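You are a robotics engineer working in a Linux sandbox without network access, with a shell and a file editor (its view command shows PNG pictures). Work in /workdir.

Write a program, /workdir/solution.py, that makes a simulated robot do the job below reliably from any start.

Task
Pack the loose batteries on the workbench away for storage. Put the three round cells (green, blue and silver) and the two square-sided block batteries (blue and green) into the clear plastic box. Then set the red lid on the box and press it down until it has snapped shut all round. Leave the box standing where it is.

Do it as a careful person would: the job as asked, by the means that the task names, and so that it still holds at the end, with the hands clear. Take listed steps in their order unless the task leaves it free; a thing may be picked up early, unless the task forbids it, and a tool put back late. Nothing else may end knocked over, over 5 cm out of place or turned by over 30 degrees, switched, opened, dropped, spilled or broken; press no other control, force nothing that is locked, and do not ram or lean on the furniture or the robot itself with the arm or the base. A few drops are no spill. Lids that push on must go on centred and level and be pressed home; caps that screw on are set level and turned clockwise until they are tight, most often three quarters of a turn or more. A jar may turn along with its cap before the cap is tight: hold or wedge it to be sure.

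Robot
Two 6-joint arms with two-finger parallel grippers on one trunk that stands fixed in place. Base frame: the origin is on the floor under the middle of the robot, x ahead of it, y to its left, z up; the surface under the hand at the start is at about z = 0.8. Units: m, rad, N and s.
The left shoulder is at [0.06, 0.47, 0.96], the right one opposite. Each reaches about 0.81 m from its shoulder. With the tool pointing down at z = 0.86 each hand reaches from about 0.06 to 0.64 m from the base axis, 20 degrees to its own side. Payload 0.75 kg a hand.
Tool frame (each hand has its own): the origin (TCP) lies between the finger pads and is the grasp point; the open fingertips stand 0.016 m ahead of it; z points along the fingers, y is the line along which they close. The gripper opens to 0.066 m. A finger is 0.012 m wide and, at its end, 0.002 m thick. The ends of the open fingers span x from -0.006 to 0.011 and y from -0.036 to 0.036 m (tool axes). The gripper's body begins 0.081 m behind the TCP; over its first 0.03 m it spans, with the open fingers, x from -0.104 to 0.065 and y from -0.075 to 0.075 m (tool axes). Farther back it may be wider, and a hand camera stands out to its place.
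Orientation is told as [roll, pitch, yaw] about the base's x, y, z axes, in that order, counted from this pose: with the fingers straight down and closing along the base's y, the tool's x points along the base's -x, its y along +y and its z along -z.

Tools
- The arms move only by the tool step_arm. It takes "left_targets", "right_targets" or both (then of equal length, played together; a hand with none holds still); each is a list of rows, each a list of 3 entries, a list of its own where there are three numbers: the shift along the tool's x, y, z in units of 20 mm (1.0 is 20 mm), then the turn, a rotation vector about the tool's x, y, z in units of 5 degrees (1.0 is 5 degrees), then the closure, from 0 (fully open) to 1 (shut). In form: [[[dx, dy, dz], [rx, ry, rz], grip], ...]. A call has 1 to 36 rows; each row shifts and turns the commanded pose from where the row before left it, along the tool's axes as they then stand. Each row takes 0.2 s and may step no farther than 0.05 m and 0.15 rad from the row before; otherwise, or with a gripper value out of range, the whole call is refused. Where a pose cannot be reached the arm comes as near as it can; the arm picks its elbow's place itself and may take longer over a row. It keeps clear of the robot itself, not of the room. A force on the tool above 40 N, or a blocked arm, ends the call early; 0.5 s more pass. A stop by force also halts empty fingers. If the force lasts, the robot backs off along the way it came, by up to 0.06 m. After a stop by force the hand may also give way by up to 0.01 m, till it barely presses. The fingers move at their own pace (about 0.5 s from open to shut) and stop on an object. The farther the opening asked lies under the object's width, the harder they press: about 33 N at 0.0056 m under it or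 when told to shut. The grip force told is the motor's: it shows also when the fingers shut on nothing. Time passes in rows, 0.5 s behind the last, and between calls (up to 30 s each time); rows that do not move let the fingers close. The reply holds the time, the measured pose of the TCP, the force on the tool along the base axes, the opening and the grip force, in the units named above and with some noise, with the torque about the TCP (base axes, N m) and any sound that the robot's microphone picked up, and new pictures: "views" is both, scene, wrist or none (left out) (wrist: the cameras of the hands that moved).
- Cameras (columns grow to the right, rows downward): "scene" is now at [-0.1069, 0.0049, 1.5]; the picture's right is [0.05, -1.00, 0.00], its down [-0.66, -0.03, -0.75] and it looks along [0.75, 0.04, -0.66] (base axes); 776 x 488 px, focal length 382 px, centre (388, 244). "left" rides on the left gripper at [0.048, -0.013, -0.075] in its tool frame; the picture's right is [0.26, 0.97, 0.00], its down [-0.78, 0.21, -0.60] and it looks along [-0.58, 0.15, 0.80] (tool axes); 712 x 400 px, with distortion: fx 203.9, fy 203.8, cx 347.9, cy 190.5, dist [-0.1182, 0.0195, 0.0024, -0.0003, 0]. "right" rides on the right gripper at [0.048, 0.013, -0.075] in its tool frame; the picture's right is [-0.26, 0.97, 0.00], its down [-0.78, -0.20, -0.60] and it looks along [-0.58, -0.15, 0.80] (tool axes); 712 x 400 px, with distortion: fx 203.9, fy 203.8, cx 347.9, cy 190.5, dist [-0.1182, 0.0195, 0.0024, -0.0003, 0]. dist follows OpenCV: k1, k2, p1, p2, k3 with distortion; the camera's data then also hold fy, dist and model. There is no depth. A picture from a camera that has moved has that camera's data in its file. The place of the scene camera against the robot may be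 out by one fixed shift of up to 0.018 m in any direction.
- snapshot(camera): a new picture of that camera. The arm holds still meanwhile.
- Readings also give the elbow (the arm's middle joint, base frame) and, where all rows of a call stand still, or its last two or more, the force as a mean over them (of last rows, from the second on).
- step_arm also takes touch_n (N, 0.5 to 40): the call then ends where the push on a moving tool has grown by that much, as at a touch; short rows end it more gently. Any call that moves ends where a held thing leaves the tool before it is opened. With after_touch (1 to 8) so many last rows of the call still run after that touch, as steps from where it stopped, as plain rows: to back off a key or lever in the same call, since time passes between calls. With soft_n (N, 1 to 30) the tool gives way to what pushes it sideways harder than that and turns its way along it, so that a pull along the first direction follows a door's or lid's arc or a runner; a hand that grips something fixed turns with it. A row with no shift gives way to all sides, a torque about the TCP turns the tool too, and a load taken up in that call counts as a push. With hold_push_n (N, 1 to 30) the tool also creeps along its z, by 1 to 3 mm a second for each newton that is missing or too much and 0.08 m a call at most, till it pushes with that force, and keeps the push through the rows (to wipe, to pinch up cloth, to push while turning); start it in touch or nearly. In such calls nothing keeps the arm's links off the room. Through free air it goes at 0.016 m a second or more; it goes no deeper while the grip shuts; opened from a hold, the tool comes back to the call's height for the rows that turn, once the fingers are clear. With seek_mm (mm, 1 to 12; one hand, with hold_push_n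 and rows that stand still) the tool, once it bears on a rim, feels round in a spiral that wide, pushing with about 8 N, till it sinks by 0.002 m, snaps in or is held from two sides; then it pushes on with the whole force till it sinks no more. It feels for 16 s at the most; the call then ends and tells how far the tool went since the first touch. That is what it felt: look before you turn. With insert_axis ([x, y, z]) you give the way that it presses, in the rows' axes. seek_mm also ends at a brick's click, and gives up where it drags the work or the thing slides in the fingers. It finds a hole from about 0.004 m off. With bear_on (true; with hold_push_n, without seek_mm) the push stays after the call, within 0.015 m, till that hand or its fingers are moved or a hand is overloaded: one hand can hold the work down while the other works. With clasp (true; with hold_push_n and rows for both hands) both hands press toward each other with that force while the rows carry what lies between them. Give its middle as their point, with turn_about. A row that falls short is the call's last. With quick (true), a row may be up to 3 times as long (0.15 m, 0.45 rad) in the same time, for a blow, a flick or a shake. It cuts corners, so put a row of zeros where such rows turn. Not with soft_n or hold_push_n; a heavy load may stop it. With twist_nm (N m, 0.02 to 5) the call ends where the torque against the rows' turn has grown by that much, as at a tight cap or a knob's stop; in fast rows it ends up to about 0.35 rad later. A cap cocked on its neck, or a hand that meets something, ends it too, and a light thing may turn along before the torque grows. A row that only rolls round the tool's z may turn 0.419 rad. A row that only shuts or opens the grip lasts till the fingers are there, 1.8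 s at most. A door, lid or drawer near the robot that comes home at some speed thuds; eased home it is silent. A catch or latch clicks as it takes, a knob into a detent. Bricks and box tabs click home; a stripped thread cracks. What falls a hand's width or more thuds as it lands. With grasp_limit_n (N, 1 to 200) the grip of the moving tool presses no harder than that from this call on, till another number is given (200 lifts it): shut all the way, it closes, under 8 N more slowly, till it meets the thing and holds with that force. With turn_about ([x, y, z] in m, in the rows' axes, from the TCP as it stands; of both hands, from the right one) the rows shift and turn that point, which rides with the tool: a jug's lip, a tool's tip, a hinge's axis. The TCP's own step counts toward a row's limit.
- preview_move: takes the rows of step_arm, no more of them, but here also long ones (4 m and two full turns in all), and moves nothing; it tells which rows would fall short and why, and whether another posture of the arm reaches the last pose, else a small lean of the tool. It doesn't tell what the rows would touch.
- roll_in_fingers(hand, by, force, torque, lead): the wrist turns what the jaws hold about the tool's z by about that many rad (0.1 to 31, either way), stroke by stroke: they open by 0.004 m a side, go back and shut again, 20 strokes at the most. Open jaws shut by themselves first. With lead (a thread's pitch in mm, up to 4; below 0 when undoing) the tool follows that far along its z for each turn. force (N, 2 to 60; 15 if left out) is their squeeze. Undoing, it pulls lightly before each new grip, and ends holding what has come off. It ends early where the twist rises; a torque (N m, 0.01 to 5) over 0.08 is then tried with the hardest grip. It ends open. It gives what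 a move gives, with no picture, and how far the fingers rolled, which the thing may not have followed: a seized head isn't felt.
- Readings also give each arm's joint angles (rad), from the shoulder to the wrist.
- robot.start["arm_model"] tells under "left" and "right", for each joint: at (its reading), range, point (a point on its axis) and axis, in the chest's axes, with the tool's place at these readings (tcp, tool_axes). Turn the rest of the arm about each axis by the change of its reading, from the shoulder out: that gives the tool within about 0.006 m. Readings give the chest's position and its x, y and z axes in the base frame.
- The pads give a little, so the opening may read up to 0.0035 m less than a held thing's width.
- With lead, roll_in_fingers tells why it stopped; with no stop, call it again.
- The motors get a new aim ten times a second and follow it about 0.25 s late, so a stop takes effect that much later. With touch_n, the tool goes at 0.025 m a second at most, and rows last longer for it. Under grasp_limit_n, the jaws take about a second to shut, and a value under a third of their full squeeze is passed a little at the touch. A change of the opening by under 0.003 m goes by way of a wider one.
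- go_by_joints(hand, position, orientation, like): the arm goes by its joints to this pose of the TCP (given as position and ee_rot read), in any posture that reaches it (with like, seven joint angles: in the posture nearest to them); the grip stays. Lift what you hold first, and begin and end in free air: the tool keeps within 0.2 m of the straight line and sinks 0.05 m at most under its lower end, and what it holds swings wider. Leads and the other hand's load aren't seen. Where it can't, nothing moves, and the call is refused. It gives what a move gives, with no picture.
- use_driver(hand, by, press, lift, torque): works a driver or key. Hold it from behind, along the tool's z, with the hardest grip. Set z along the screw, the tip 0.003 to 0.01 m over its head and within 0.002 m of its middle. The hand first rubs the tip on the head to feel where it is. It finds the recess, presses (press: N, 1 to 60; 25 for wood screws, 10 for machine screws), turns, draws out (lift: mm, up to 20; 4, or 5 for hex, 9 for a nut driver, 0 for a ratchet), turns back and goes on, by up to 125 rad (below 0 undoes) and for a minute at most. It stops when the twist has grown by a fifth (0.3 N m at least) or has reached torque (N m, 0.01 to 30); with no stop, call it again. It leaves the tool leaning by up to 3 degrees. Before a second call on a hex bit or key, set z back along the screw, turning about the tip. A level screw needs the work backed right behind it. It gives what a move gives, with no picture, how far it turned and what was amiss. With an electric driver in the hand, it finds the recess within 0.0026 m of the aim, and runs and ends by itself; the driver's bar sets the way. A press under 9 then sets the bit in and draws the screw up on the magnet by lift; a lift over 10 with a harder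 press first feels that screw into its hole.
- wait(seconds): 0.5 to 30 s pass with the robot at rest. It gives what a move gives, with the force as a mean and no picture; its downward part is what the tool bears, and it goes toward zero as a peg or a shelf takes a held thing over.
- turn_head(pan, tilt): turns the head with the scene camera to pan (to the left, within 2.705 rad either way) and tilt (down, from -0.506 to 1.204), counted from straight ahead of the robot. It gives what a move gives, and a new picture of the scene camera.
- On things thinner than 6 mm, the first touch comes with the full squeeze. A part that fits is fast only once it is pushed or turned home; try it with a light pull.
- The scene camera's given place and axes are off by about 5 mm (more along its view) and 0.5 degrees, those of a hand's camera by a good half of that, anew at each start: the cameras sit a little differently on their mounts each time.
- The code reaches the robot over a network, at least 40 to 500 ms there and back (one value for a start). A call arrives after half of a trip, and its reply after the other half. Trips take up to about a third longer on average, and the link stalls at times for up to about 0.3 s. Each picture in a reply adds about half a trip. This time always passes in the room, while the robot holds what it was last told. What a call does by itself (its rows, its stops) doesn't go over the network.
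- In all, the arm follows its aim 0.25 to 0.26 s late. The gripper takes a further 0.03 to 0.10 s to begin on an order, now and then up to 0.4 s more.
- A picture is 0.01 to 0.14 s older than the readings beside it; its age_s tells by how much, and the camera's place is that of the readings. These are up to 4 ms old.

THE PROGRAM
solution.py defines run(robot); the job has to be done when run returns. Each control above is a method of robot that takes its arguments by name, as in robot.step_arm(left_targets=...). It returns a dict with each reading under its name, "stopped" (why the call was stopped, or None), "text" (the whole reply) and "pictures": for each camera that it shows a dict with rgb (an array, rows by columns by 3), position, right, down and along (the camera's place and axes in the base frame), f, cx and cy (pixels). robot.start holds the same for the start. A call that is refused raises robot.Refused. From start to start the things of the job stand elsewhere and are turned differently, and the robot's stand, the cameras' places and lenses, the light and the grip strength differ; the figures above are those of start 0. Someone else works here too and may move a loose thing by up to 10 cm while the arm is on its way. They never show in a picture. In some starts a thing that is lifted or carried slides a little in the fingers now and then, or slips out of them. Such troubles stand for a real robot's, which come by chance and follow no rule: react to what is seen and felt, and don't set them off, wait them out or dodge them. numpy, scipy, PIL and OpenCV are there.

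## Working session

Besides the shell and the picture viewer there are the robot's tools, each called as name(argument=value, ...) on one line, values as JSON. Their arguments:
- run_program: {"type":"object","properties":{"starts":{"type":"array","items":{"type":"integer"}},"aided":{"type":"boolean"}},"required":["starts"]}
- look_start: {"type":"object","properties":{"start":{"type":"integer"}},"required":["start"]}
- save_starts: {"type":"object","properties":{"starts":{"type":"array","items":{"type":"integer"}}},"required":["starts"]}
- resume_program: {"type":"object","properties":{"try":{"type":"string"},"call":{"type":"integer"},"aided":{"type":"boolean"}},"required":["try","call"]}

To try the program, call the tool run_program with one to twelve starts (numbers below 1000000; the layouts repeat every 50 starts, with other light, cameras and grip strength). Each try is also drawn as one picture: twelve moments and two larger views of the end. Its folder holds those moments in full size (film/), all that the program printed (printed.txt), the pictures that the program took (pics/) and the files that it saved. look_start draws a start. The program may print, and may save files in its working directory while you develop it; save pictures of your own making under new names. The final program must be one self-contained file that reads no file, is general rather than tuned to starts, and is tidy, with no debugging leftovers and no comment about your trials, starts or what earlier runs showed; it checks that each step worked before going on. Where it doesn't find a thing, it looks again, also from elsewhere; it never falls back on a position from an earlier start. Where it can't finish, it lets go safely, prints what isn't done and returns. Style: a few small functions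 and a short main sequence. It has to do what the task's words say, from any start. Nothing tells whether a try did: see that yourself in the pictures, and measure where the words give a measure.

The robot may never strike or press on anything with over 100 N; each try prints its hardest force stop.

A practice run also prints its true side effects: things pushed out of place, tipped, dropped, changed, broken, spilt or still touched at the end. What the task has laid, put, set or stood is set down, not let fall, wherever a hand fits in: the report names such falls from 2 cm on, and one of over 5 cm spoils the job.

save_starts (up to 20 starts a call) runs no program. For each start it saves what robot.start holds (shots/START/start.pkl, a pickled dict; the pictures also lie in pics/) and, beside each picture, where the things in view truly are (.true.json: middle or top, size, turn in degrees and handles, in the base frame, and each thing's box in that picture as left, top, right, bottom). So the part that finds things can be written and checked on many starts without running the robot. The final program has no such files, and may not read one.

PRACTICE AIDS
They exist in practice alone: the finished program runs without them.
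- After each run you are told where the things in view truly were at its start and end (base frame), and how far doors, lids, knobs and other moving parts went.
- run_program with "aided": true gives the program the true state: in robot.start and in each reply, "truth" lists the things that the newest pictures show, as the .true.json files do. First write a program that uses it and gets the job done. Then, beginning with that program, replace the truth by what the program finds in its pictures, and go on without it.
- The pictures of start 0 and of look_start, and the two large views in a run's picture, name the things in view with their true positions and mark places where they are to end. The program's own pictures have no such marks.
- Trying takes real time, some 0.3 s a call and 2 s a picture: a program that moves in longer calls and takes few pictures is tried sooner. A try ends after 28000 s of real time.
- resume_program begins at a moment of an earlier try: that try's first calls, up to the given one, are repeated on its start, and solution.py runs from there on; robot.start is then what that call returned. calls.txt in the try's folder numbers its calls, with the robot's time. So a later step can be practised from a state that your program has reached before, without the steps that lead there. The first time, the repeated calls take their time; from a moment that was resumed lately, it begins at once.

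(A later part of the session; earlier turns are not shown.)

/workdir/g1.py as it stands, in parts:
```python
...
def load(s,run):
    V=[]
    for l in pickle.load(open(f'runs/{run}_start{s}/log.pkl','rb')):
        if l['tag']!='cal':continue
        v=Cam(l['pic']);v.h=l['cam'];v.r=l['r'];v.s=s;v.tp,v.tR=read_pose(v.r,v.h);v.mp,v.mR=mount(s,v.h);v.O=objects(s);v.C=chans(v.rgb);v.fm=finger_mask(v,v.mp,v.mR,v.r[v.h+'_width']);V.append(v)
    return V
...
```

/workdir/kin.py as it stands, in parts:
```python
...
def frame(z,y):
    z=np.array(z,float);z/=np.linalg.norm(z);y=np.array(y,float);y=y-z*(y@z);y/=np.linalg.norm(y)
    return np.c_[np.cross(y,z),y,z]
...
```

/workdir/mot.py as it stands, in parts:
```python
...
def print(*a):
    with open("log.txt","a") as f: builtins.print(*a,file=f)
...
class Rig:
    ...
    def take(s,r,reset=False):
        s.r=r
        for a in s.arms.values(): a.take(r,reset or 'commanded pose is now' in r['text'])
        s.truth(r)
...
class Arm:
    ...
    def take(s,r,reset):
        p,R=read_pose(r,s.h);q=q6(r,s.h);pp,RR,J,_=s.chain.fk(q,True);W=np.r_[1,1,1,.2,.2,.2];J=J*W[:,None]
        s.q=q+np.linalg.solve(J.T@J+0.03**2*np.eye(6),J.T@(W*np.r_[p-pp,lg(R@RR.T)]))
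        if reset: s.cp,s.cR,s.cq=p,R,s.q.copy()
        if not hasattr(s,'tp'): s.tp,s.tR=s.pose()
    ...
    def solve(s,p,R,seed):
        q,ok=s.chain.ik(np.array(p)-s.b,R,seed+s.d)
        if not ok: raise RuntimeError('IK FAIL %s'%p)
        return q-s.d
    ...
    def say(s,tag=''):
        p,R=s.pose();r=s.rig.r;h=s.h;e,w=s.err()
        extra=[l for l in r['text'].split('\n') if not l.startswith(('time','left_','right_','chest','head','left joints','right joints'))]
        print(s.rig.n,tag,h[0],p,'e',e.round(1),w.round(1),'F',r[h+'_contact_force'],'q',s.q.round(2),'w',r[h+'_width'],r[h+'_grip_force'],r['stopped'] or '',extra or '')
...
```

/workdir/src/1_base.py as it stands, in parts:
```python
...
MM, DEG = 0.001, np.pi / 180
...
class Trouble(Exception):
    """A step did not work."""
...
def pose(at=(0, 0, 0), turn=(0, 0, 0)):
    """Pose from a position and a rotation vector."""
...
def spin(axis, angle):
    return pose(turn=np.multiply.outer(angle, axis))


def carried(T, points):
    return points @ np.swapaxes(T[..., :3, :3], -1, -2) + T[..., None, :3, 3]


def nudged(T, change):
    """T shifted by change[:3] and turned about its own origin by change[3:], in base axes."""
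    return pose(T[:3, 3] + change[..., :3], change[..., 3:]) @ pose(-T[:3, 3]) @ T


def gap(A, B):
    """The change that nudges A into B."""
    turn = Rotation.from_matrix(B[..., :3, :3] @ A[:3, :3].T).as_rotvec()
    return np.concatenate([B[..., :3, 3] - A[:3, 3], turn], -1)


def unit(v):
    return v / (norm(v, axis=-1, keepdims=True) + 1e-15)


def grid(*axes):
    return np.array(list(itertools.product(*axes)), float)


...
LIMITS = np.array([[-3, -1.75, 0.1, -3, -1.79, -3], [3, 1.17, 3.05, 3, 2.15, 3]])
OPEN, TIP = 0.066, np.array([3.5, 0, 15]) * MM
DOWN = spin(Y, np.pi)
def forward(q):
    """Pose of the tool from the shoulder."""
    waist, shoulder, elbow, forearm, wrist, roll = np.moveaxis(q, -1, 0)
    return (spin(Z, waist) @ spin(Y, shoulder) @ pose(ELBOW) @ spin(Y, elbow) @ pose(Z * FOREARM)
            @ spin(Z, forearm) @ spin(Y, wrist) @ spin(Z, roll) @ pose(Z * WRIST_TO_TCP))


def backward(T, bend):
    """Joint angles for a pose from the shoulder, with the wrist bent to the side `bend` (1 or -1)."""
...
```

```bash
cd /workdir && cat > src/2_arm.py <<'E'
def aim(heading, lean, roll=0):
    """Tool turned so that its fingers lean from straight down toward a heading."""
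    return spin(Z, heading) @ spin(Y, -lean) @ DOWN @ spin(Z, roll)


def finger_points(width, side):
    """Points on one finger, in the tool frame."""
    u, v, z = grid((0, 0.5, 1), (0, 1), np.linspace(-73, 15, 17)).T
    back, front = np.interp(z, (-50, 15), (-26, -1.5)), np.interp(z, (-46, -40, 15), (27, 20, 8.5))
    inner, outer = np.interp(z, (-50, 15), (4, 0)), np.interp(z, (-42, 15), (25, 1.5))
    return np.c_[back + u * (front - back), side * (width / 2 / MM + inner + v * (outer - inner)), z] * MM


HAND_BODY = MM * np.vstack([grid((-20, 0, 20), np.linspace(-75, 75, 11), (-73, -88, -102)),
                            grid(np.linspace(-113, -35, 6), (-21, 0, 21), (-97, -118, -138)),
                            grid((40, 60), (-24, -8, 8, 24), (-72, -90)),
                            grid((-30, 0, 30), (-30, 0, 30), np.linspace(-120, -240, 7))])


def hand_points(width):
    return np.vstack([finger_points(width, -1), finger_points(width, 1), HAND_BODY])


def reachable(q):
    """Whether postures lie within the joints' ranges and away from a stretched elbow or straight wrist."""
    return ((q > LIMITS[0]) & (q < LIMITS[1])).all(-1) & (q[..., 2] > 0.8) & (abs(q[..., 4]) > 0.2)


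def smooth(path):
    return reachable(path).all() and abs(np.diff(path, axis=0)).max(initial=0) < 0.6


class Arm:
    """One arm. `error` holds its calibration: a shift of its base and six joint offsets."""

    spread = np.r_[np.array([6, 4, 3]) * MM, np.array([1.2, 0.5, 0.5, 3, 3, 3]) * DEG]

    def __init__(self, rig, name):
        self.rig, self.name, self.side = rig, name, 1 if name == "left" else -1
        self.shoulder = np.array([0.06, 0.47 * self.side, 0.96])
        self.mount = (pose([0.04811, -0.01278, -0.07411], [-0.5439, -0.4180, 1.2636]) if name == "left" else
                      pose([0.04823, 0.01272, -0.07476], [-0.4486, -0.5818, 1.7588]))
        self.error = np.zeros(9)
        self.learnt = np.zeros((2, 6))
        self.opening = OPEN
        self.load = np.zeros((0, 3))

    def read(self, reply, reset):
        """Take the readings; the pose is told more finely than the joint angles, so it refines them."""
        turn = Rotation.from_euler("xyz", reply[self.name + "_ee_rot"]).as_rotvec()
        told = pose(reply[self.name + "_position"] - self.shoulder, turn) @ DOWN
        q = np.delete(reply[self.name + "_joint angles"], 2)
        q[[0, 3, 5]] *= -self.side
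        weight = np.array([1, 1, 1, 0.2, 0.2, 0.2])
        J = gap(forward(q), forward(q + 1e-5 * np.eye(6))) * weight / 1e-5
        self.q = q + np.linalg.solve(J @ J.T + 1e-3 * np.eye(6), J @ (weight * gap(forward(q), told)))
        self.width = reply[self.name + "_width"]
        if reset:
            self.command, self.command_q = told, self.q

    def tool(self, q=None, error=None):
        """The true pose of the tool."""
        q, error = self.q if q is None else q, self.error if error is None else error
        return pose(self.shoulder + error[..., :3]) @ forward(q + error[..., 3:])

    def joints(self, T, bend=1):
        return backward(pose(-self.shoulder - self.error[:3]) @ T, bend) - self.error[3:]

    def slack(self, q):
        """Lowest and highest lead of the joints over their command that friction and weight allow."""
        reach = 0.3 * (np.sin(q[1] + 0.2) + np.sin(q[1] + q[2]))
        return 1e-3 * np.array([[-3, -5, -5, -2.5, -3.5, -2.5], [3, 10 + 52 * reach, 7, 2.5, 3.5, 2.5]]) + self.learnt

    def rows_to(self, q):
        """Rows for step_arm that take the command to a posture."""
        for count in itertools.count(1):
            poses = [self.command, *forward(np.linspace(self.command_q, q, count + 1)[1:])]
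            steps = np.array([gap(np.eye(4), inv(A) @ B) for A, B in zip(poses, poses[1:])])
            if norm(steps[:, :3], axis=1).max() < 0.04 and norm(steps[:, 3:], axis=1).max() < 0.14:
                self.command, self.command_q = poses[-1], q
                grip = float(1 - self.opening / OPEN)
                return [[(s[:3] / 0.02).tolist(), (s[3:] / (5 * DEG)).tolist(), grip] for s in steps]

    def follow(self, path, free=True, pause=1, **options):
        """Move through postures, leading each joint by its slack. In free air the slack is learnt."""
        rows = []
        for before, q in zip([self.q, *path], path):
            way = np.clip((q - before) * len(path) / [0.002, 0.0015, 0.003, 0.005, 0.005, 0.008], -1, 1)
            low, high = self.slack(q)
            rest = q - (low + high) / 2
            rows += self.rows_to(rest + way * abs(way) * (high - low) / 2)
        rows += self.rows_to(self.command_q) * pause + self.rows_to(rest)
        for i in range(0, len(rows), 36):
            self.rig.take(self.rig.robot.step_arm(**{self.name + "_targets": rows[i:i + 36]}, **options))
        if free:
            if abs(self.q - q).max() > 0.15:
                raise Trouble(f"the {self.name} arm did not arrive")
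            lesson = np.array([way > 0.95, way < -0.95]) * 0.4 * np.clip(self.q - q, -0.01, 0.01)
            self.learnt = np.clip(self.learnt + lesson, -0.012, 0.012)

    def grip(self, opening, force=200, pause=3):
        self.opening = opening
        self.follow([self.q], free=False, pause=pause, grasp_limit_n=force)

    def line(self, A, B, bend=1, step=0.01):
        """Postures along the straight way between two poses."""
        change = gap(A, B)
        count = 1 + int(max(norm(change[:3]), 0.2 * norm(change[3:])) / step)
        return self.joints(nudged(A, np.outer(np.arange(1, count + 1) / count, change)), bend)

    def move(self, T, step=0.01, free=True):
        path = self.line(self.tool(), T, np.sign(self.q[4]), step)
        if abs(np.diff([self.q, *path], axis=0)).max() > 1:
            raise Trouble(f"the {self.name} arm cannot go straight there")
        self.follow(path, free)

    def settle(self, T, tolerance=1.5 * MM, step=0.01):
        """Move to a pose and correct a few times until it is met."""
        for _ in range(5):
            self.move(T, step)
            if norm(gap(self.tool(), T) * [1, 1, 1, 0.06, 0.06, 0.06]) < tolerance:
                return

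    def clearance(self, tools, without=None):
        points = np.vstack([hand_points(self.width), self.load])
        return self.rig.clearance(carried(tools, points), self, without)

    def route(self, goal):
        """A free path to a posture, raised as far as need be, or None."""
        count = 2 + int(max(abs(goal - self.q) * [5, 5, 4, 2, 2, 1]) / 0.25)
        share = np.r_[0, 0, np.linspace(0, 1, count), 1, 1, 1]
        arch = np.r_[1 / 3, 2 / 3, np.ones(count), 2 / 3, 1 / 3, 0]
        for lift in (0, 0.015, 0.03, 0.06, 0.1, 0.15, 0.2):
            path = self.q + np.outer(share, goal - self.q)
            path[:, :3] = self.joints(pose(np.outer(arch * lift, Z)) @ self.tool(path))[:, :3]
            if self.clearance(self.tool(path[2:-3])).min() > 0.015:
                return path if lift else path[3:-3]
        return None

    def travel(self, goal):
        """Go to a posture through free air. The wrist changes its side at the rest place."""
        stops = [goal]
        if goal[4] * self.q[4] < 0:
            stops[:0] = [np.array([0, -0.5, 2.1, 0, 0.3 * np.sign(q[4]), 0]) for q in (self.q, goal)]
        for stop in stops:
            path = self.route(stop)
            if path is None:
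                raise Trouble(f"the {self.name} arm has no free way")
            self.follow(path)

    def park(self):
        """Go to the rest place beside the work, out of the head camera's sight of it."""
        goal = np.array([0.2 * self.side, -0.5, 2.1, 0, 1.2 * np.sign(self.q[4]), 0])
        if abs(self.q - goal).max() > 0.1:
            self.travel(goal)


E
python3 - <<'E'
exec(open('/workdir/src/1_base.py').read())
print(forward(np.array([0.2,-.5,2.1,0,1.2,0]))[:3,3]+[.06,.47,.96],forward(np.array([0.,-.5,2.1,0,.3,0]))[:3,3]+[.06,.47,.96],backward(pose([.24,0,.11])@DOWN,1))
E
ls runs/005_start0/pics | head -5; python3 - <<'E'
import pickle,cv2,numpy as np
ims=[]
for s in(0,1,2,4):
    L=[l for l in pickle.load(open(f'/workdir/runs/005_start{s}/log.pkl','rb')) if l['cam']=='scene']
    print([l['r']['head pan, tilt'] for l in L],L[0]['pic'].keys())
    ims.append(cv2.resize(L[0]['pic']['rgb'][150:350,260:560,::-1],None,fx=3,fy=3,interpolation=cv2.INTER_CUBIC))
cv2.imwrite('/workdir/v/b.png',np.vstack([np.hstack(ims[:2]),np.hstack(ims[2:])]))
E
```

```text
[0.32971588 0.52467412 1.0549029 ] [0.45728059 0.47       1.17850378] [ 0.         -0.39287664  1.93114069  0.          1.60332861  0.        ]
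000_left.json
000_left.png
000_right.json
000_right.png
000_scene.json
[[0.499, 0.698], [-0.497, 1.152], [0.002, 0.899]] dict_keys(['position', 'right', 'down', 'along', 'f', 'cx', 'cy', 'age_s', 'rgb'])
[[0.499, 0.698], [-0.499, 1.152], [0.002, 0.901]] dict_keys(['position', 'right', 'down', 'along', 'f', 'cx', 'cy', 'age_s', 'rgb'])
[[0.499, 0.698], [-0.499, 1.148], [-0.002, 0.899]] dict_keys(['position', 'right', 'down', 'along', 'f', 'cx', 'cy', 'age_s', 'rgb'])
[[0.497, 0.698], [-0.497, 1.148], [0.0, 0.901]] dict_keys(['position', 'right', 'down', 'along', 'f', 'cx', 'cy', 'age_s', 'rgb'])
```

View /workdir/v/b.png

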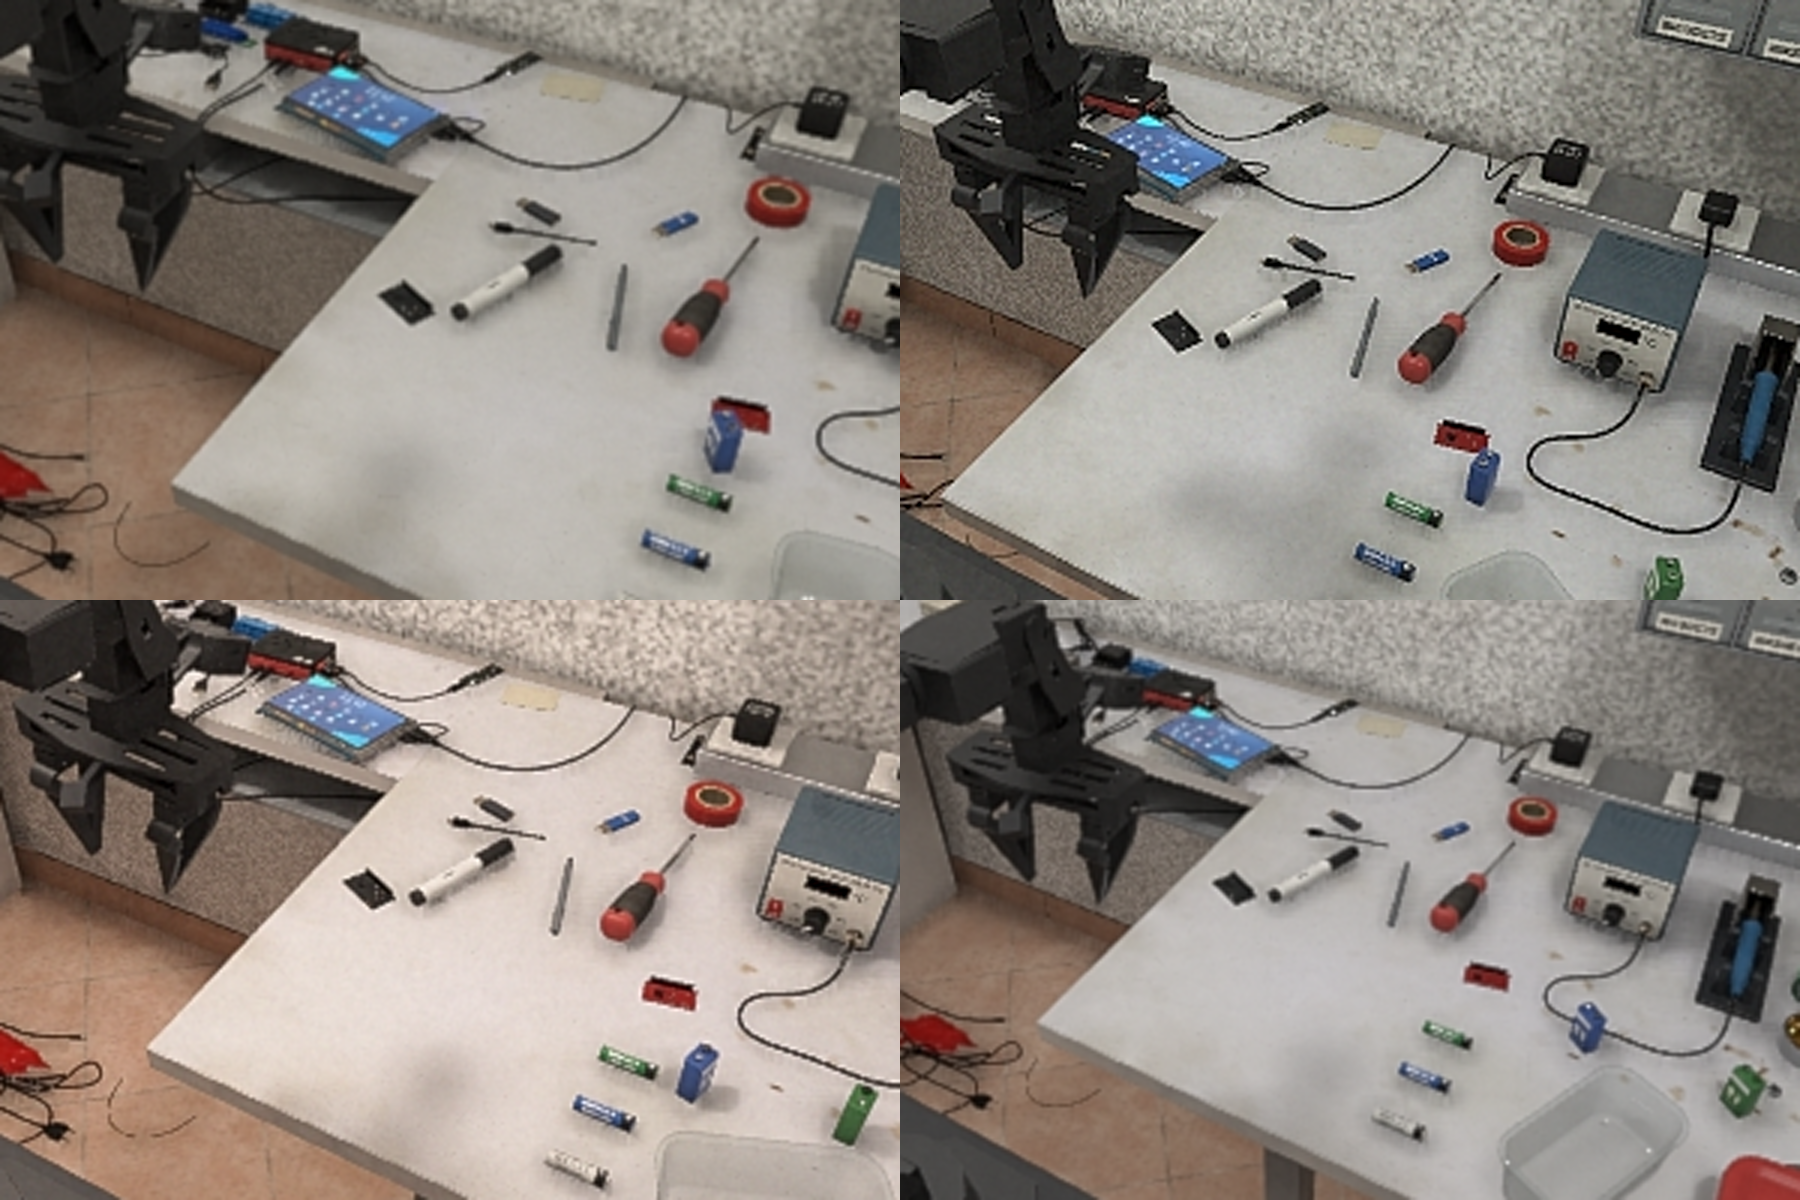

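```bash
cd /workdir && cat > src/3_things.py <<'E'
# ---------------------------------------------------------------- things

def outside(a, b):
    """Signed distance to the overlap of two bodies that cross at right angles."""
    return np.hypot(np.maximum(a, 0), np.maximum(b, 0)) + np.minimum(np.maximum(a, b), 0)


class Thing:
    """A rounded prism about its middle: half sizes a, b, corner radius r and half height h."""

    def __init__(self, colour):
        self.colour, self.name = colour, f"{colour} {type(self).__name__.lower()}"
        self.a, self.b, self.r, self.h = np.array(self.size) * MM
        self.pose = None

    def beside(self, local):
        return outside(abs(local[..., 0]) - self.a + self.r, abs(local[..., 1]) - self.b + self.r) - self.r

    def distance(self, points):
        local = carried(inv(self.pose), points)
        return outside(self.beside(local), abs(local[..., 2]) - self.h)


class Cell(Thing):
    size = 6.8, 6.8, 6.79, 24.7


class Block(Thing):
    size = 12.75, 8.3, 2.2, 21.85


class Lid(Thing):
    size = 84.4, 48.4, 29.1, 7.9


class Dish(Thing):
    size = 75, 75, 74.99, 21


class Box(Thing):
    size = 81.5, 45.5, 27, 29.8


E
cat > src/5_rig.py <<'E'
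class Rig:
    """The robot, and what it knows of the things."""

    def __init__(self, robot):
        self.robot = robot
        self.arms = self.left, self.right = Arm(self, "left"), Arm(self, "right")
        self.box, self.lid, self.dish = Box("clear"), Lid("red"), Dish("steel")
        self.batteries = [Cell("silver"), Cell("blue"), Cell("green"), Block("blue"), Block("green")]
        self.things = [self.lid, self.dish, self.box, *self.batteries]
        self.snaps = 0
        self.take(robot.start, reset=True)

    def take(self, reply, reset=False):
        for arm in self.arms:
            arm.read(reply, reset or "commanded pose is now" in reply["text"])
        self.snaps += reply["text"].count("snap")
        if reply.get("stopped"):
            raise Trouble(reply["stopped"])

    def clearance(self, points, arm, without=None):
        """How far each cloud of points keeps from the bench, the robot's foot, the other hand and the things."""
        other = carried(inv(self.arms[arm is self.left].tool()), points)
        gaps = [points[..., 2] - TABLE,
                outside(points[..., 0] - 0.19, points[..., 2] - 0.84),
                outside(norm(other[..., :2], axis=-1) - np.clip(0.04 - other[..., 2], 0, 0.12), other[..., 2] - 0.02)]
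        gaps += [t.distance(points) for t in self.things if t.pose is not None and t is not without]
        return np.min(gaps, axis=(0, -1))


def viewpoints(arm, target, distance, count):
    """Postures, as unlike as can be, from which the hand's camera looks down at a point."""
    toward = target - arm.shoulder
    turn, lean, roll = grid(range(-90, 91, 30), (10, 25, 40, 55), range(-120, 121, 30)).T * DEG
    tools = aim(np.arctan2(toward[1], toward[0]) + turn, lean, roll + turn)
    sight = tools[:, :3, :3] @ unit(Z - 0.3 * X)
    tools[:, :3, 3] = target - distance * sight - (tools @ arm.mount)[:, :3, 3]
    postures = arm.joints(tools)
    postures = postures[reachable(postures) & (sight[:, 2] < -0.7) & (arm.clearance(tools) > 0.05)
                        & (abs(postures[:, 3]) < 1.3) & (postures[:, 4] > 0.5)]
    chosen = [min(postures, key=lambda q: norm(q[3:] - [0, 1.3, 0]))] if len(postures) else []
    while 0 < len(chosen) < count:
        chosen.append(max(postures, key=lambda q: norm((q - chosen) * [3, 2, 2, 1, 1.5, 0.6], axis=1).min()))
    return chosen


E
cat > build.sh <<'E'
#!/bin/bash
cd /workdir; cat src/[0-9]_*.py > sol.py; python3 -c "import sol"
E
chmod +x build.sh; cat > rec.py <<'E'
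"""Development wrapper: logs every call, reading, picture and truth."""
import pickle,builtins,traceback,time,numpy as np
np.set_printoptions(precision=4,suppress=True,linewidth=200)
def log(*a):
    with open('log.txt','a') as f: builtins.print(*a,file=f)
class Rec:
    def __init__(s,robot):
        s.robot=robot;s.start=robot.start;s.Refused=robot.Refused;s.n=0;s.np=0;s.last={k:v for k,v in robot.start.items() if k!='pictures'};s.T={};s.truth(robot.start);s.f=open('log.pkl','wb')
    def truth(s,r):
        for t in r.get('truth') or []:
            n=t['name']
            if 'block' in n:
                c=[k for k in s.T if 'block' in k];d=[np.linalg.norm(np.subtract(s.T[k]['centre'],t['centre'])) for k in c]
                n=c[int(np.argmin(d))] if len(c)==2 or (c and d[0]<0.01) else 'block%d'%len(c)
            s.T[n]=t
    def __getattr__(s,name):
        def call(**k):
            r=getattr(s.robot,name)(**k);s.n+=1;s.truth(r)
            if 'left_position' in r: s.last={a:v for a,v in r.items() if a!='pictures'}
            extra=[l for l in r.get('text','').split('\n') if l and not l.startswith(('time','left_','right_','chest','head'))]
            if name=='step_arm' and (extra or r.get('stopped')): log('  !',s.n,name,r.get('stopped'),extra)
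            for c,p in (r.get('pictures') or {}).items():
                pickle.dump(dict(cam=c,pic=p,r=s.last,T=dict(s.T),n=s.n),s.f);s.f.flush();s.np+=1
            return r
        return call
def load(path):
    out=[]
    with open(path,'rb') as f:
        while True:
            try: out.append(pickle.load(f))
            except EOFError: return out
def watch(sol,rec):
    old=sol.Arm.follow
    def follow(self,path,free=True,pause=1,**k):
        q0=self.q.copy();L=self.learnt.copy()
        try: old(self,path,free,pause,**k)
        finally:
            e=sol.gap(self.tool(path[-1]),self.tool())
            log('    mv',rec.n,self.name[0],self.tool()[:3,3],'e',(e[:3]*1e3).round(1),np.degrees(e[3:]).round(1),'q',self.q.round(2),'F',rec.last[self.name+'_contact_force'],'w',self.width,'t',rec.last['time'])
            if free:
                with open('band.txt','a') as f: builtins.print(self.side,*path[-1],*((path[-1]-[q0,*path][-2])*len(path)),*(self.q-path[-1]),*L.ravel(),len(path),file=f)
    sol.Arm.follow=follow
E
cat > solution.py <<'E'
import sys
sys.path.insert(0,'/workdir')
import sol
from sol import *
from rec import *
def run(robot):
    rec=Rec(robot);watch(sol,rec);rig=Rig(rec)
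    for a in rig.arms: a.park()
    rec.turn_head(pan=0,tilt=0.9);rec.snapshot(camera='scene')
    for t,k in((rig.box,'clear spares box'),(rig.lid,'lid')): t.pose=pose(rec.T[k]['centre'],Z*rec.T[k]['yaw']*DEG)
    for a in rig.arms:
        c=rig.box.pose[:3,3]+[0.03,0.04*a.side-0.03,-0.02]
        for q in sorted(viewpoints(a,c,0.27,7),key=lambda q:q[5]):
            a.travel(q);rec.snapshot(camera=a.name)
        for q in viewpoints(a,rig.box.pose[:3,3],0.2,2):
            a.travel(q);rec.snapshot(camera=a.name)
        a.park()
    rec.snapshot(camera='scene')
    a.travel(np.array([0,-.5,2.1,-.5,-1,.5]));a.travel(np.array([0,-.5,2.1,-.5,1,.5]))
E
./build.sh
```

```text
(no output)
```

run_program(starts=[0], aided=true)

```text
start 0: the program crashed; ended at 115 s after 45 calls; force stops 0; side effects: none; picture: runs/016_start0/film.png
truly, at the start (base frame, m): green rechargeable cell middle [0.5, 0.1, 0.807], turned 0.0 degrees; clear spares box middle [0.382, -0.017, 0.83], turned -171.0 degrees; blue rechargeable cell middle [0.44, 0.1, 0.807], turned 0.0 degrees; silver rechargeable cell middle [0.38, 0.1, 0.807], turned 0.0 degrees; block battery middle [0.545, 0.098, 0.824], turned -146.0 degrees; block battery middle [0.363, -0.104, 0.824], turned 168.0 degrees; lid middle [0.41, -0.24, 0.85], turned -90.0 degrees; steel parts dish middle [0.41, -0.24, 0.821], turned -90.0 degrees; soldering iron cord middle [0.628, -0.045, 0.808]; brass wool tip cleaner middle [0.66, -0.215, 0.814], turned -90.0 degrees; red spare board middle [0.6, 0.095, 0.804], turned -79.0 degrees; circuit board with a cold joint middle [0.65, -0.33, 0.806], turned -84.0 degrees
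truly, at the end (base frame, m): green rechargeable cell middle [0.5, 0.1, 0.807], turned 0.0 degrees; clear spares box middle [0.382, -0.017, 0.83], turned -171.0 degrees; blue rechargeable cell middle [0.44, 0.1, 0.807], turned 0.0 degrees; silver rechargeable cell middle [0.38, 0.1, 0.807], turned 0.0 degrees; block battery middle [0.545, 0.098, 0.824], turned -146.0 degrees; block battery middle [0.363, -0.104, 0.824], turned 168.0 degrees; black spare board middle [0.595, 0.405, 0.804], turned -116.0 degrees
truly, parts that move: parts scale tare button slides from 0 (shut) to 2 (open) mm: -0 at the start, -0 to -0 on the way, -0 at the end; soldering station switch turns from -10 (shut) to 10 (open) degrees: -10 at the start, -10 to -10 on the way, -10 at the end; heat dial turns from -125 (shut) to 125 (open) degrees: -125 at the start, -125 to -125 on the way, -125 at the end
Traceback (most recent call last):
  File "solution.py", line 19, in run
    a.travel(np.array([0,-.5,2.1,-.5,-1,.5]));a.travel(np.array([0,-.5,2.1,-.5,1,.5]))
    ~~~~~~~~^^^^^^^^^^^^^^^^^^^^^^^^^^^^^^^^^
  File "/workdir/sol.py", line 265, in travel
    self.follow(path)
    ~~~~~~~~~~~^^^^^^
  File "/workdir/rec.py", line 36, in follow
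    try: old(self,path,free,pause,**k)
         ~~~^^^^^^^^^^^^^^^^^^^^^^^^^^
  File "/workdir/sol.py", line 213, in follow
    raise Trouble(f"the {self.name} arm did not arrive")
sol.Trouble: the right arm did not arrive
```

```bash
cd /workdir && cat runs/016_start0/log.txt | cut -c1-220
```

```text
  ! 1 step_arm None ["left joints allow a turn about the tool's z of: [2.967, -2.967]"]
    mv 1 l [0.3284 0.5254 1.0524] e [-1.3  0.7 -2.5] [-1.2 -0.1  0. ] q [ 0.22 -0.5   2.11 -0.03  1.2   0.03] F [2.4, 1.1, -3.6] w 0.066 t 6.2
  ! 2 step_arm None ["right joints allow a turn about the tool's z of: [2.967, -2.967]"]
    mv 2 r [ 0.3285 -0.5262  1.0549] e [-1.2 -1.5  0. ] [ 1.1 -0.2  0.1] q [-0.23 -0.5   2.1   0.03  1.2  -0.03] F [3.5, 1.9, -0.9] w 0.066 t 11.5
  ! 5 step_arm None ["left joints allow a turn about the tool's z of: [5.934, 0.0]"]
    mv 5 l [0.283  0.0175 0.9485] e [0.5 0.2 5.4] [-0.3  0.   0.3] q [-1.31  0.29  1.72  0.77  0.81 -2.94] F [-0.8, 3.7, -3.1] w 0.066 t 20.0
  ! 7 step_arm None ["left joints allow a turn about the tool's z of: [5.411, -0.524]"]
    mv 7 l [ 0.3122 -0.0375  0.9671] e [-1.2 -0.1  0.8] [-0.2 -0.2 -0. ] q [-1.26  0.72  0.84  0.43  1.49 -2.43] F [2.4, -7.1, 2.0] w 0.066 t 24.0
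  ! 9 step_arm None ["left joints allow a turn about the tool's z of: [3.84, -2.269]"]
    mv 9 l [0.3676 0.1032 0.9578] e [ 0.3 -1.3  4.1] [-0.5 -0.2 -0.2] q [-0.68  0.17  1.87 -0.77  0.71 -0.81] F [3.9, -4.0, -1.1] w 0.066 t 28.5
  ! 11 step_arm None ["left joints allow a turn about the tool's z of: [2.967, -2.967]"]
    mv 11 l [0.3869 0.0488 0.9883] e [ 0.9 -0.9  1.7] [-0.3  0.   0.3] q [-0.91  0.51  1.09 -0.01  1.37  0.02] F [4.0, -5.6, 2.3] w 0.066 t 32.6
  ! 13 step_arm None ["left joints allow a turn about the tool's z of: [2.618, -3.316]"]
    mv 13 l [0.3234 0.0605 0.9639] e [-0.7 -3.   4.3] [-0.5 -0.4 -0. ] q [-1.19  0.19  1.83  0.75  0.73  0.33] F [3.4, -6.6, -0.6] w 0.066 t 36.0
  ! 15 step_arm None ["left joints allow a turn about the tool's z of: [1.745, -4.363]"]
    mv 15 l [ 0.28   -0.0347  0.942 ] e [-0.  0.  2.] [ 0.  -0.2 -0. ] q [-1.46  0.71  1.17  0.99  1.4   1.31] F [-1.9, 6.3, -1.7] w 0.066 t 39.3
  ! 17 step_arm None ["left joints allow a turn about the tool's z of: [0.175, -5.934]"]
    mv 17 l [0.4273 0.106  0.9591] e [-1.8  1.6 -0.5] [-0.3  0.4 -0. ] q [-0.59  0.31  1.66 -0.74  0.83  2.86] F [-5.3, 3.1, -4.2] w 0.066 t 45.2
  ! 19 step_arm None ["left joints allow a turn about the tool's z of: [2.967, -2.967]"]
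    mv 19 l [0.3762 0.0151 0.944 ] e [-0.1  0.3 -0. ] [0.  0.1 0.2] q [-0.96  0.61  1.06 -0.01  1.3   0.02] F [2.3, -3.7, 1.4] w 0.066 t 51.0
  ! 21 step_arm None ["left joints allow a turn about the tool's z of: [4.363, -1.745]"]
    mv 21 l [0.3617 0.0543 0.9238] e [-0.1 -1.8  2.7] [-0.3 -0.3  0.1] q [-0.77  0.32  1.78 -0.8   0.64 -1.32] F [5.8, -5.7, -0.6] w 0.066 t 56.8
  ! 23 step_arm None ["left joints allow a turn about the tool's z of: [2.967, -2.967]"]
    mv 23 l [0.3286 0.5247 1.0518] e [-1.1  0.  -3.1] [-1.2  0.   0.2] q [ 0.22 -0.5   2.11 -0.03  1.2   0.02] F [0.3, 1.3, -2.3] w 0.066 t 62.0
  ! 24 step_arm None ["right joints allow a turn about the tool's z of: [5.934, 0.0]"]
    mv 24 r [ 0.4174 -0.1991  0.962 ] e [0.4 0.1 3. ] [ 0.3 -0.3  0.2] q [ 0.41  0.11  1.93  0.81  0.81 -3.  ] F [-1.2, -0.2, -2.4] w 0.066 t 68.2
  ! 26 step_arm None ["right joints allow a turn about the tool's z of: [5.236, -0.698]"]
    mv 26 r [ 0.4524 -0.1109  0.995 ] e [-0.6  0.5  4.6] [ 0.2 -0.2  0.1] q [ 0.68  0.6   0.92  0.16  1.56 -2.24] F [-6.5, -4.9, -3.7] w 0.066 t 72.6
  ! 28 step_arm None ["right joints allow a turn about the tool's z of: [4.189, -1.92]"]
    mv 28 r [ 0.2838 -0.0446  0.9425] e [-0.4  0.8  3. ] [ 0.3 -0.4 -0. ] q [ 1.43  0.51  1.54 -0.99  1.37 -1.13] F [-0.4, 5.4, 1.1] w 0.066 t 76.8
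  ! 30 step_arm None ["right joints allow a turn about the tool's z of: [2.967, -2.967]"]
    mv 30 r [ 0.3778 -0.1403  0.9864] e [-2.4  0.1  0.4] [0.1 0.1 0.2] q [ 0.8   0.24  1.52  0.01  1.21 -0.03] F [2.7, 3.2, -1.6] w 0.066 t 83.1
  ! 32 step_arm None ["right joints allow a turn about the tool's z of: [1.92, -4.014]"]
    mv 32 r [ 0.4398 -0.2156  0.9412] e [-0.1  2.8  1.7] [ 0.3 -0.2  0.3] q [0.22 0.44 1.66 1.   1.34 1.08] F [5.3, 2.8, 0.8] w 0.066 t 88.9
  ! 34 step_arm None ["right joints allow a turn about the tool's z of: [1.745, -4.189]"]
    mv 34 r [ 0.4751 -0.1606  0.9719] e [1.2 0.5 2.2] [ 0.3 -0.1 -0.4] q [0.41 0.79 0.8  0.66 1.81 1.24] F [-18.2, -8.0, -4.7] w 0.066 t 92.8
  ! 36 step_arm None ["right joints allow a turn about the tool's z of: [1.047, -4.887]"]
    mv 36 r [ 0.3266 -0.0252  0.9628] e [ 0.   0.6 -1.4] [ 0.  -0.3  0.3] q [ 1.19  0.71  0.87 -0.42  1.7   1.9 ] F [1.6, 0.1, -3.3] w 0.066 t 97.0
  ! 38 step_arm None ["right joints allow a turn about the tool's z of: [2.967, -2.967]"]
    mv 38 r [ 0.3753 -0.0482  0.9417] e [-0.   0.1 -1.7] [-0.1 -0.2 -0.3] q [ 0.93  0.5   1.25 -0.    1.21 -0.02] F [8.5, 11.5, 2.8] w 0.066 t 101.2
  ! 40 step_arm None ["right joints allow a turn about the tool's z of: [1.745, -4.189]"]
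    mv 40 r [ 0.3326 -0.0015  0.9374] e [ 1.1 -1.2  2.2] [-0.1 -0.2  0.2] q [ 1.2   0.8   0.81 -0.43  1.64  1.28] F [-3.5, -13.5, -3.9] w 0.066 t 104.6
  ! 42 step_arm None ["right joints allow a turn about the tool's z of: [2.967, -2.967]"]
    mv 42 r [ 0.3288 -0.5272  1.0539] e [-0.9 -2.5 -1. ] [ 1.   0.  -0.1] q [-0.23 -0.5   2.1   0.03  1.2  -0.03] F [3.7, -2.8, 3.9] w 0.066 t 111.3
  ! 44 step_arm None ["right joints allow a turn about the tool's z of: [3.142, -2.967]"]
    mv 44 r [ 0.4553 -0.4713  1.179 ] e [-2.  -1.3  0.5] [ 0.9 -0.3 -0. ] q [-0.01 -0.51  2.11  0.05  0.3  -0.04] F [-2.0, -1.1, 0.7] w 0.066 t 113.9
  ! 45 step_arm None ["right hand out of reach, approached as far as the arm can: row 3 (row 3: the arm can't take that pose from this posture; short by 0.017 m and 0.087 rad)", "right joints allow a turn about the tool'
    mv 45 r [ 0.4658 -0.472   1.231 ] e [  5.1  -2.  -65.5] [ 1.3 18.9 -0. ] q [-0.01 -0.51  2.11  0.13  0.03 -0.11] F [-5.2, -0.3, 0.4] w 0.066 t 115.0
```

```bash
cd /workdir && python3 - <<'E'
s=open('src/2_arm.py').read()
a=s.index('    def travel(');b=s.index('    def park(')
s=s[:a]+'''    def travel(self, goal):
        """Go to a posture through free air."""
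        if goal[4] * self.q[4] < 0:
            self.flip_wrist()
        path = self.route(goal)
        if path is None:
            raise Trouble(f"the {self.name} arm has no free way")
        self.follow(path)

    def flip_wrist(self):
        """Bend the wrist to its other side, high above the rest place; rows cannot do that."""
        q = np.array([0, -0.5, 2.1, 0, 0.5 * np.sign(self.q[4]), 0])
        self.travel(q)
        q[4] *= -1
        T = forward(q)
        turn = Rotation.from_matrix((T @ DOWN)[:3, :3]).as_euler("xyz")
        reply = self.rig.robot.go_by_joints(hand=self.name, position=(T[:3, 3] + self.shoulder).tolist(),
                                            orientation=turn.tolist(), like=np.insert(q, 2, 0).tolist())
        self.command, self.command_q = T, q
        self.rig.take(reply)

'''+s[b:]
s=s.replace("self.follow(path)\n\n    def flip","self.follow(path)\n\n    def flip")
open('src/2_arm.py','w').write(s)
s=open('rec.py').read().replace("'chest','head')","'chest','head','left joints','right joints')");open('rec.py','w').write(s)
E
./build.sh
```

```text
(no output)
```

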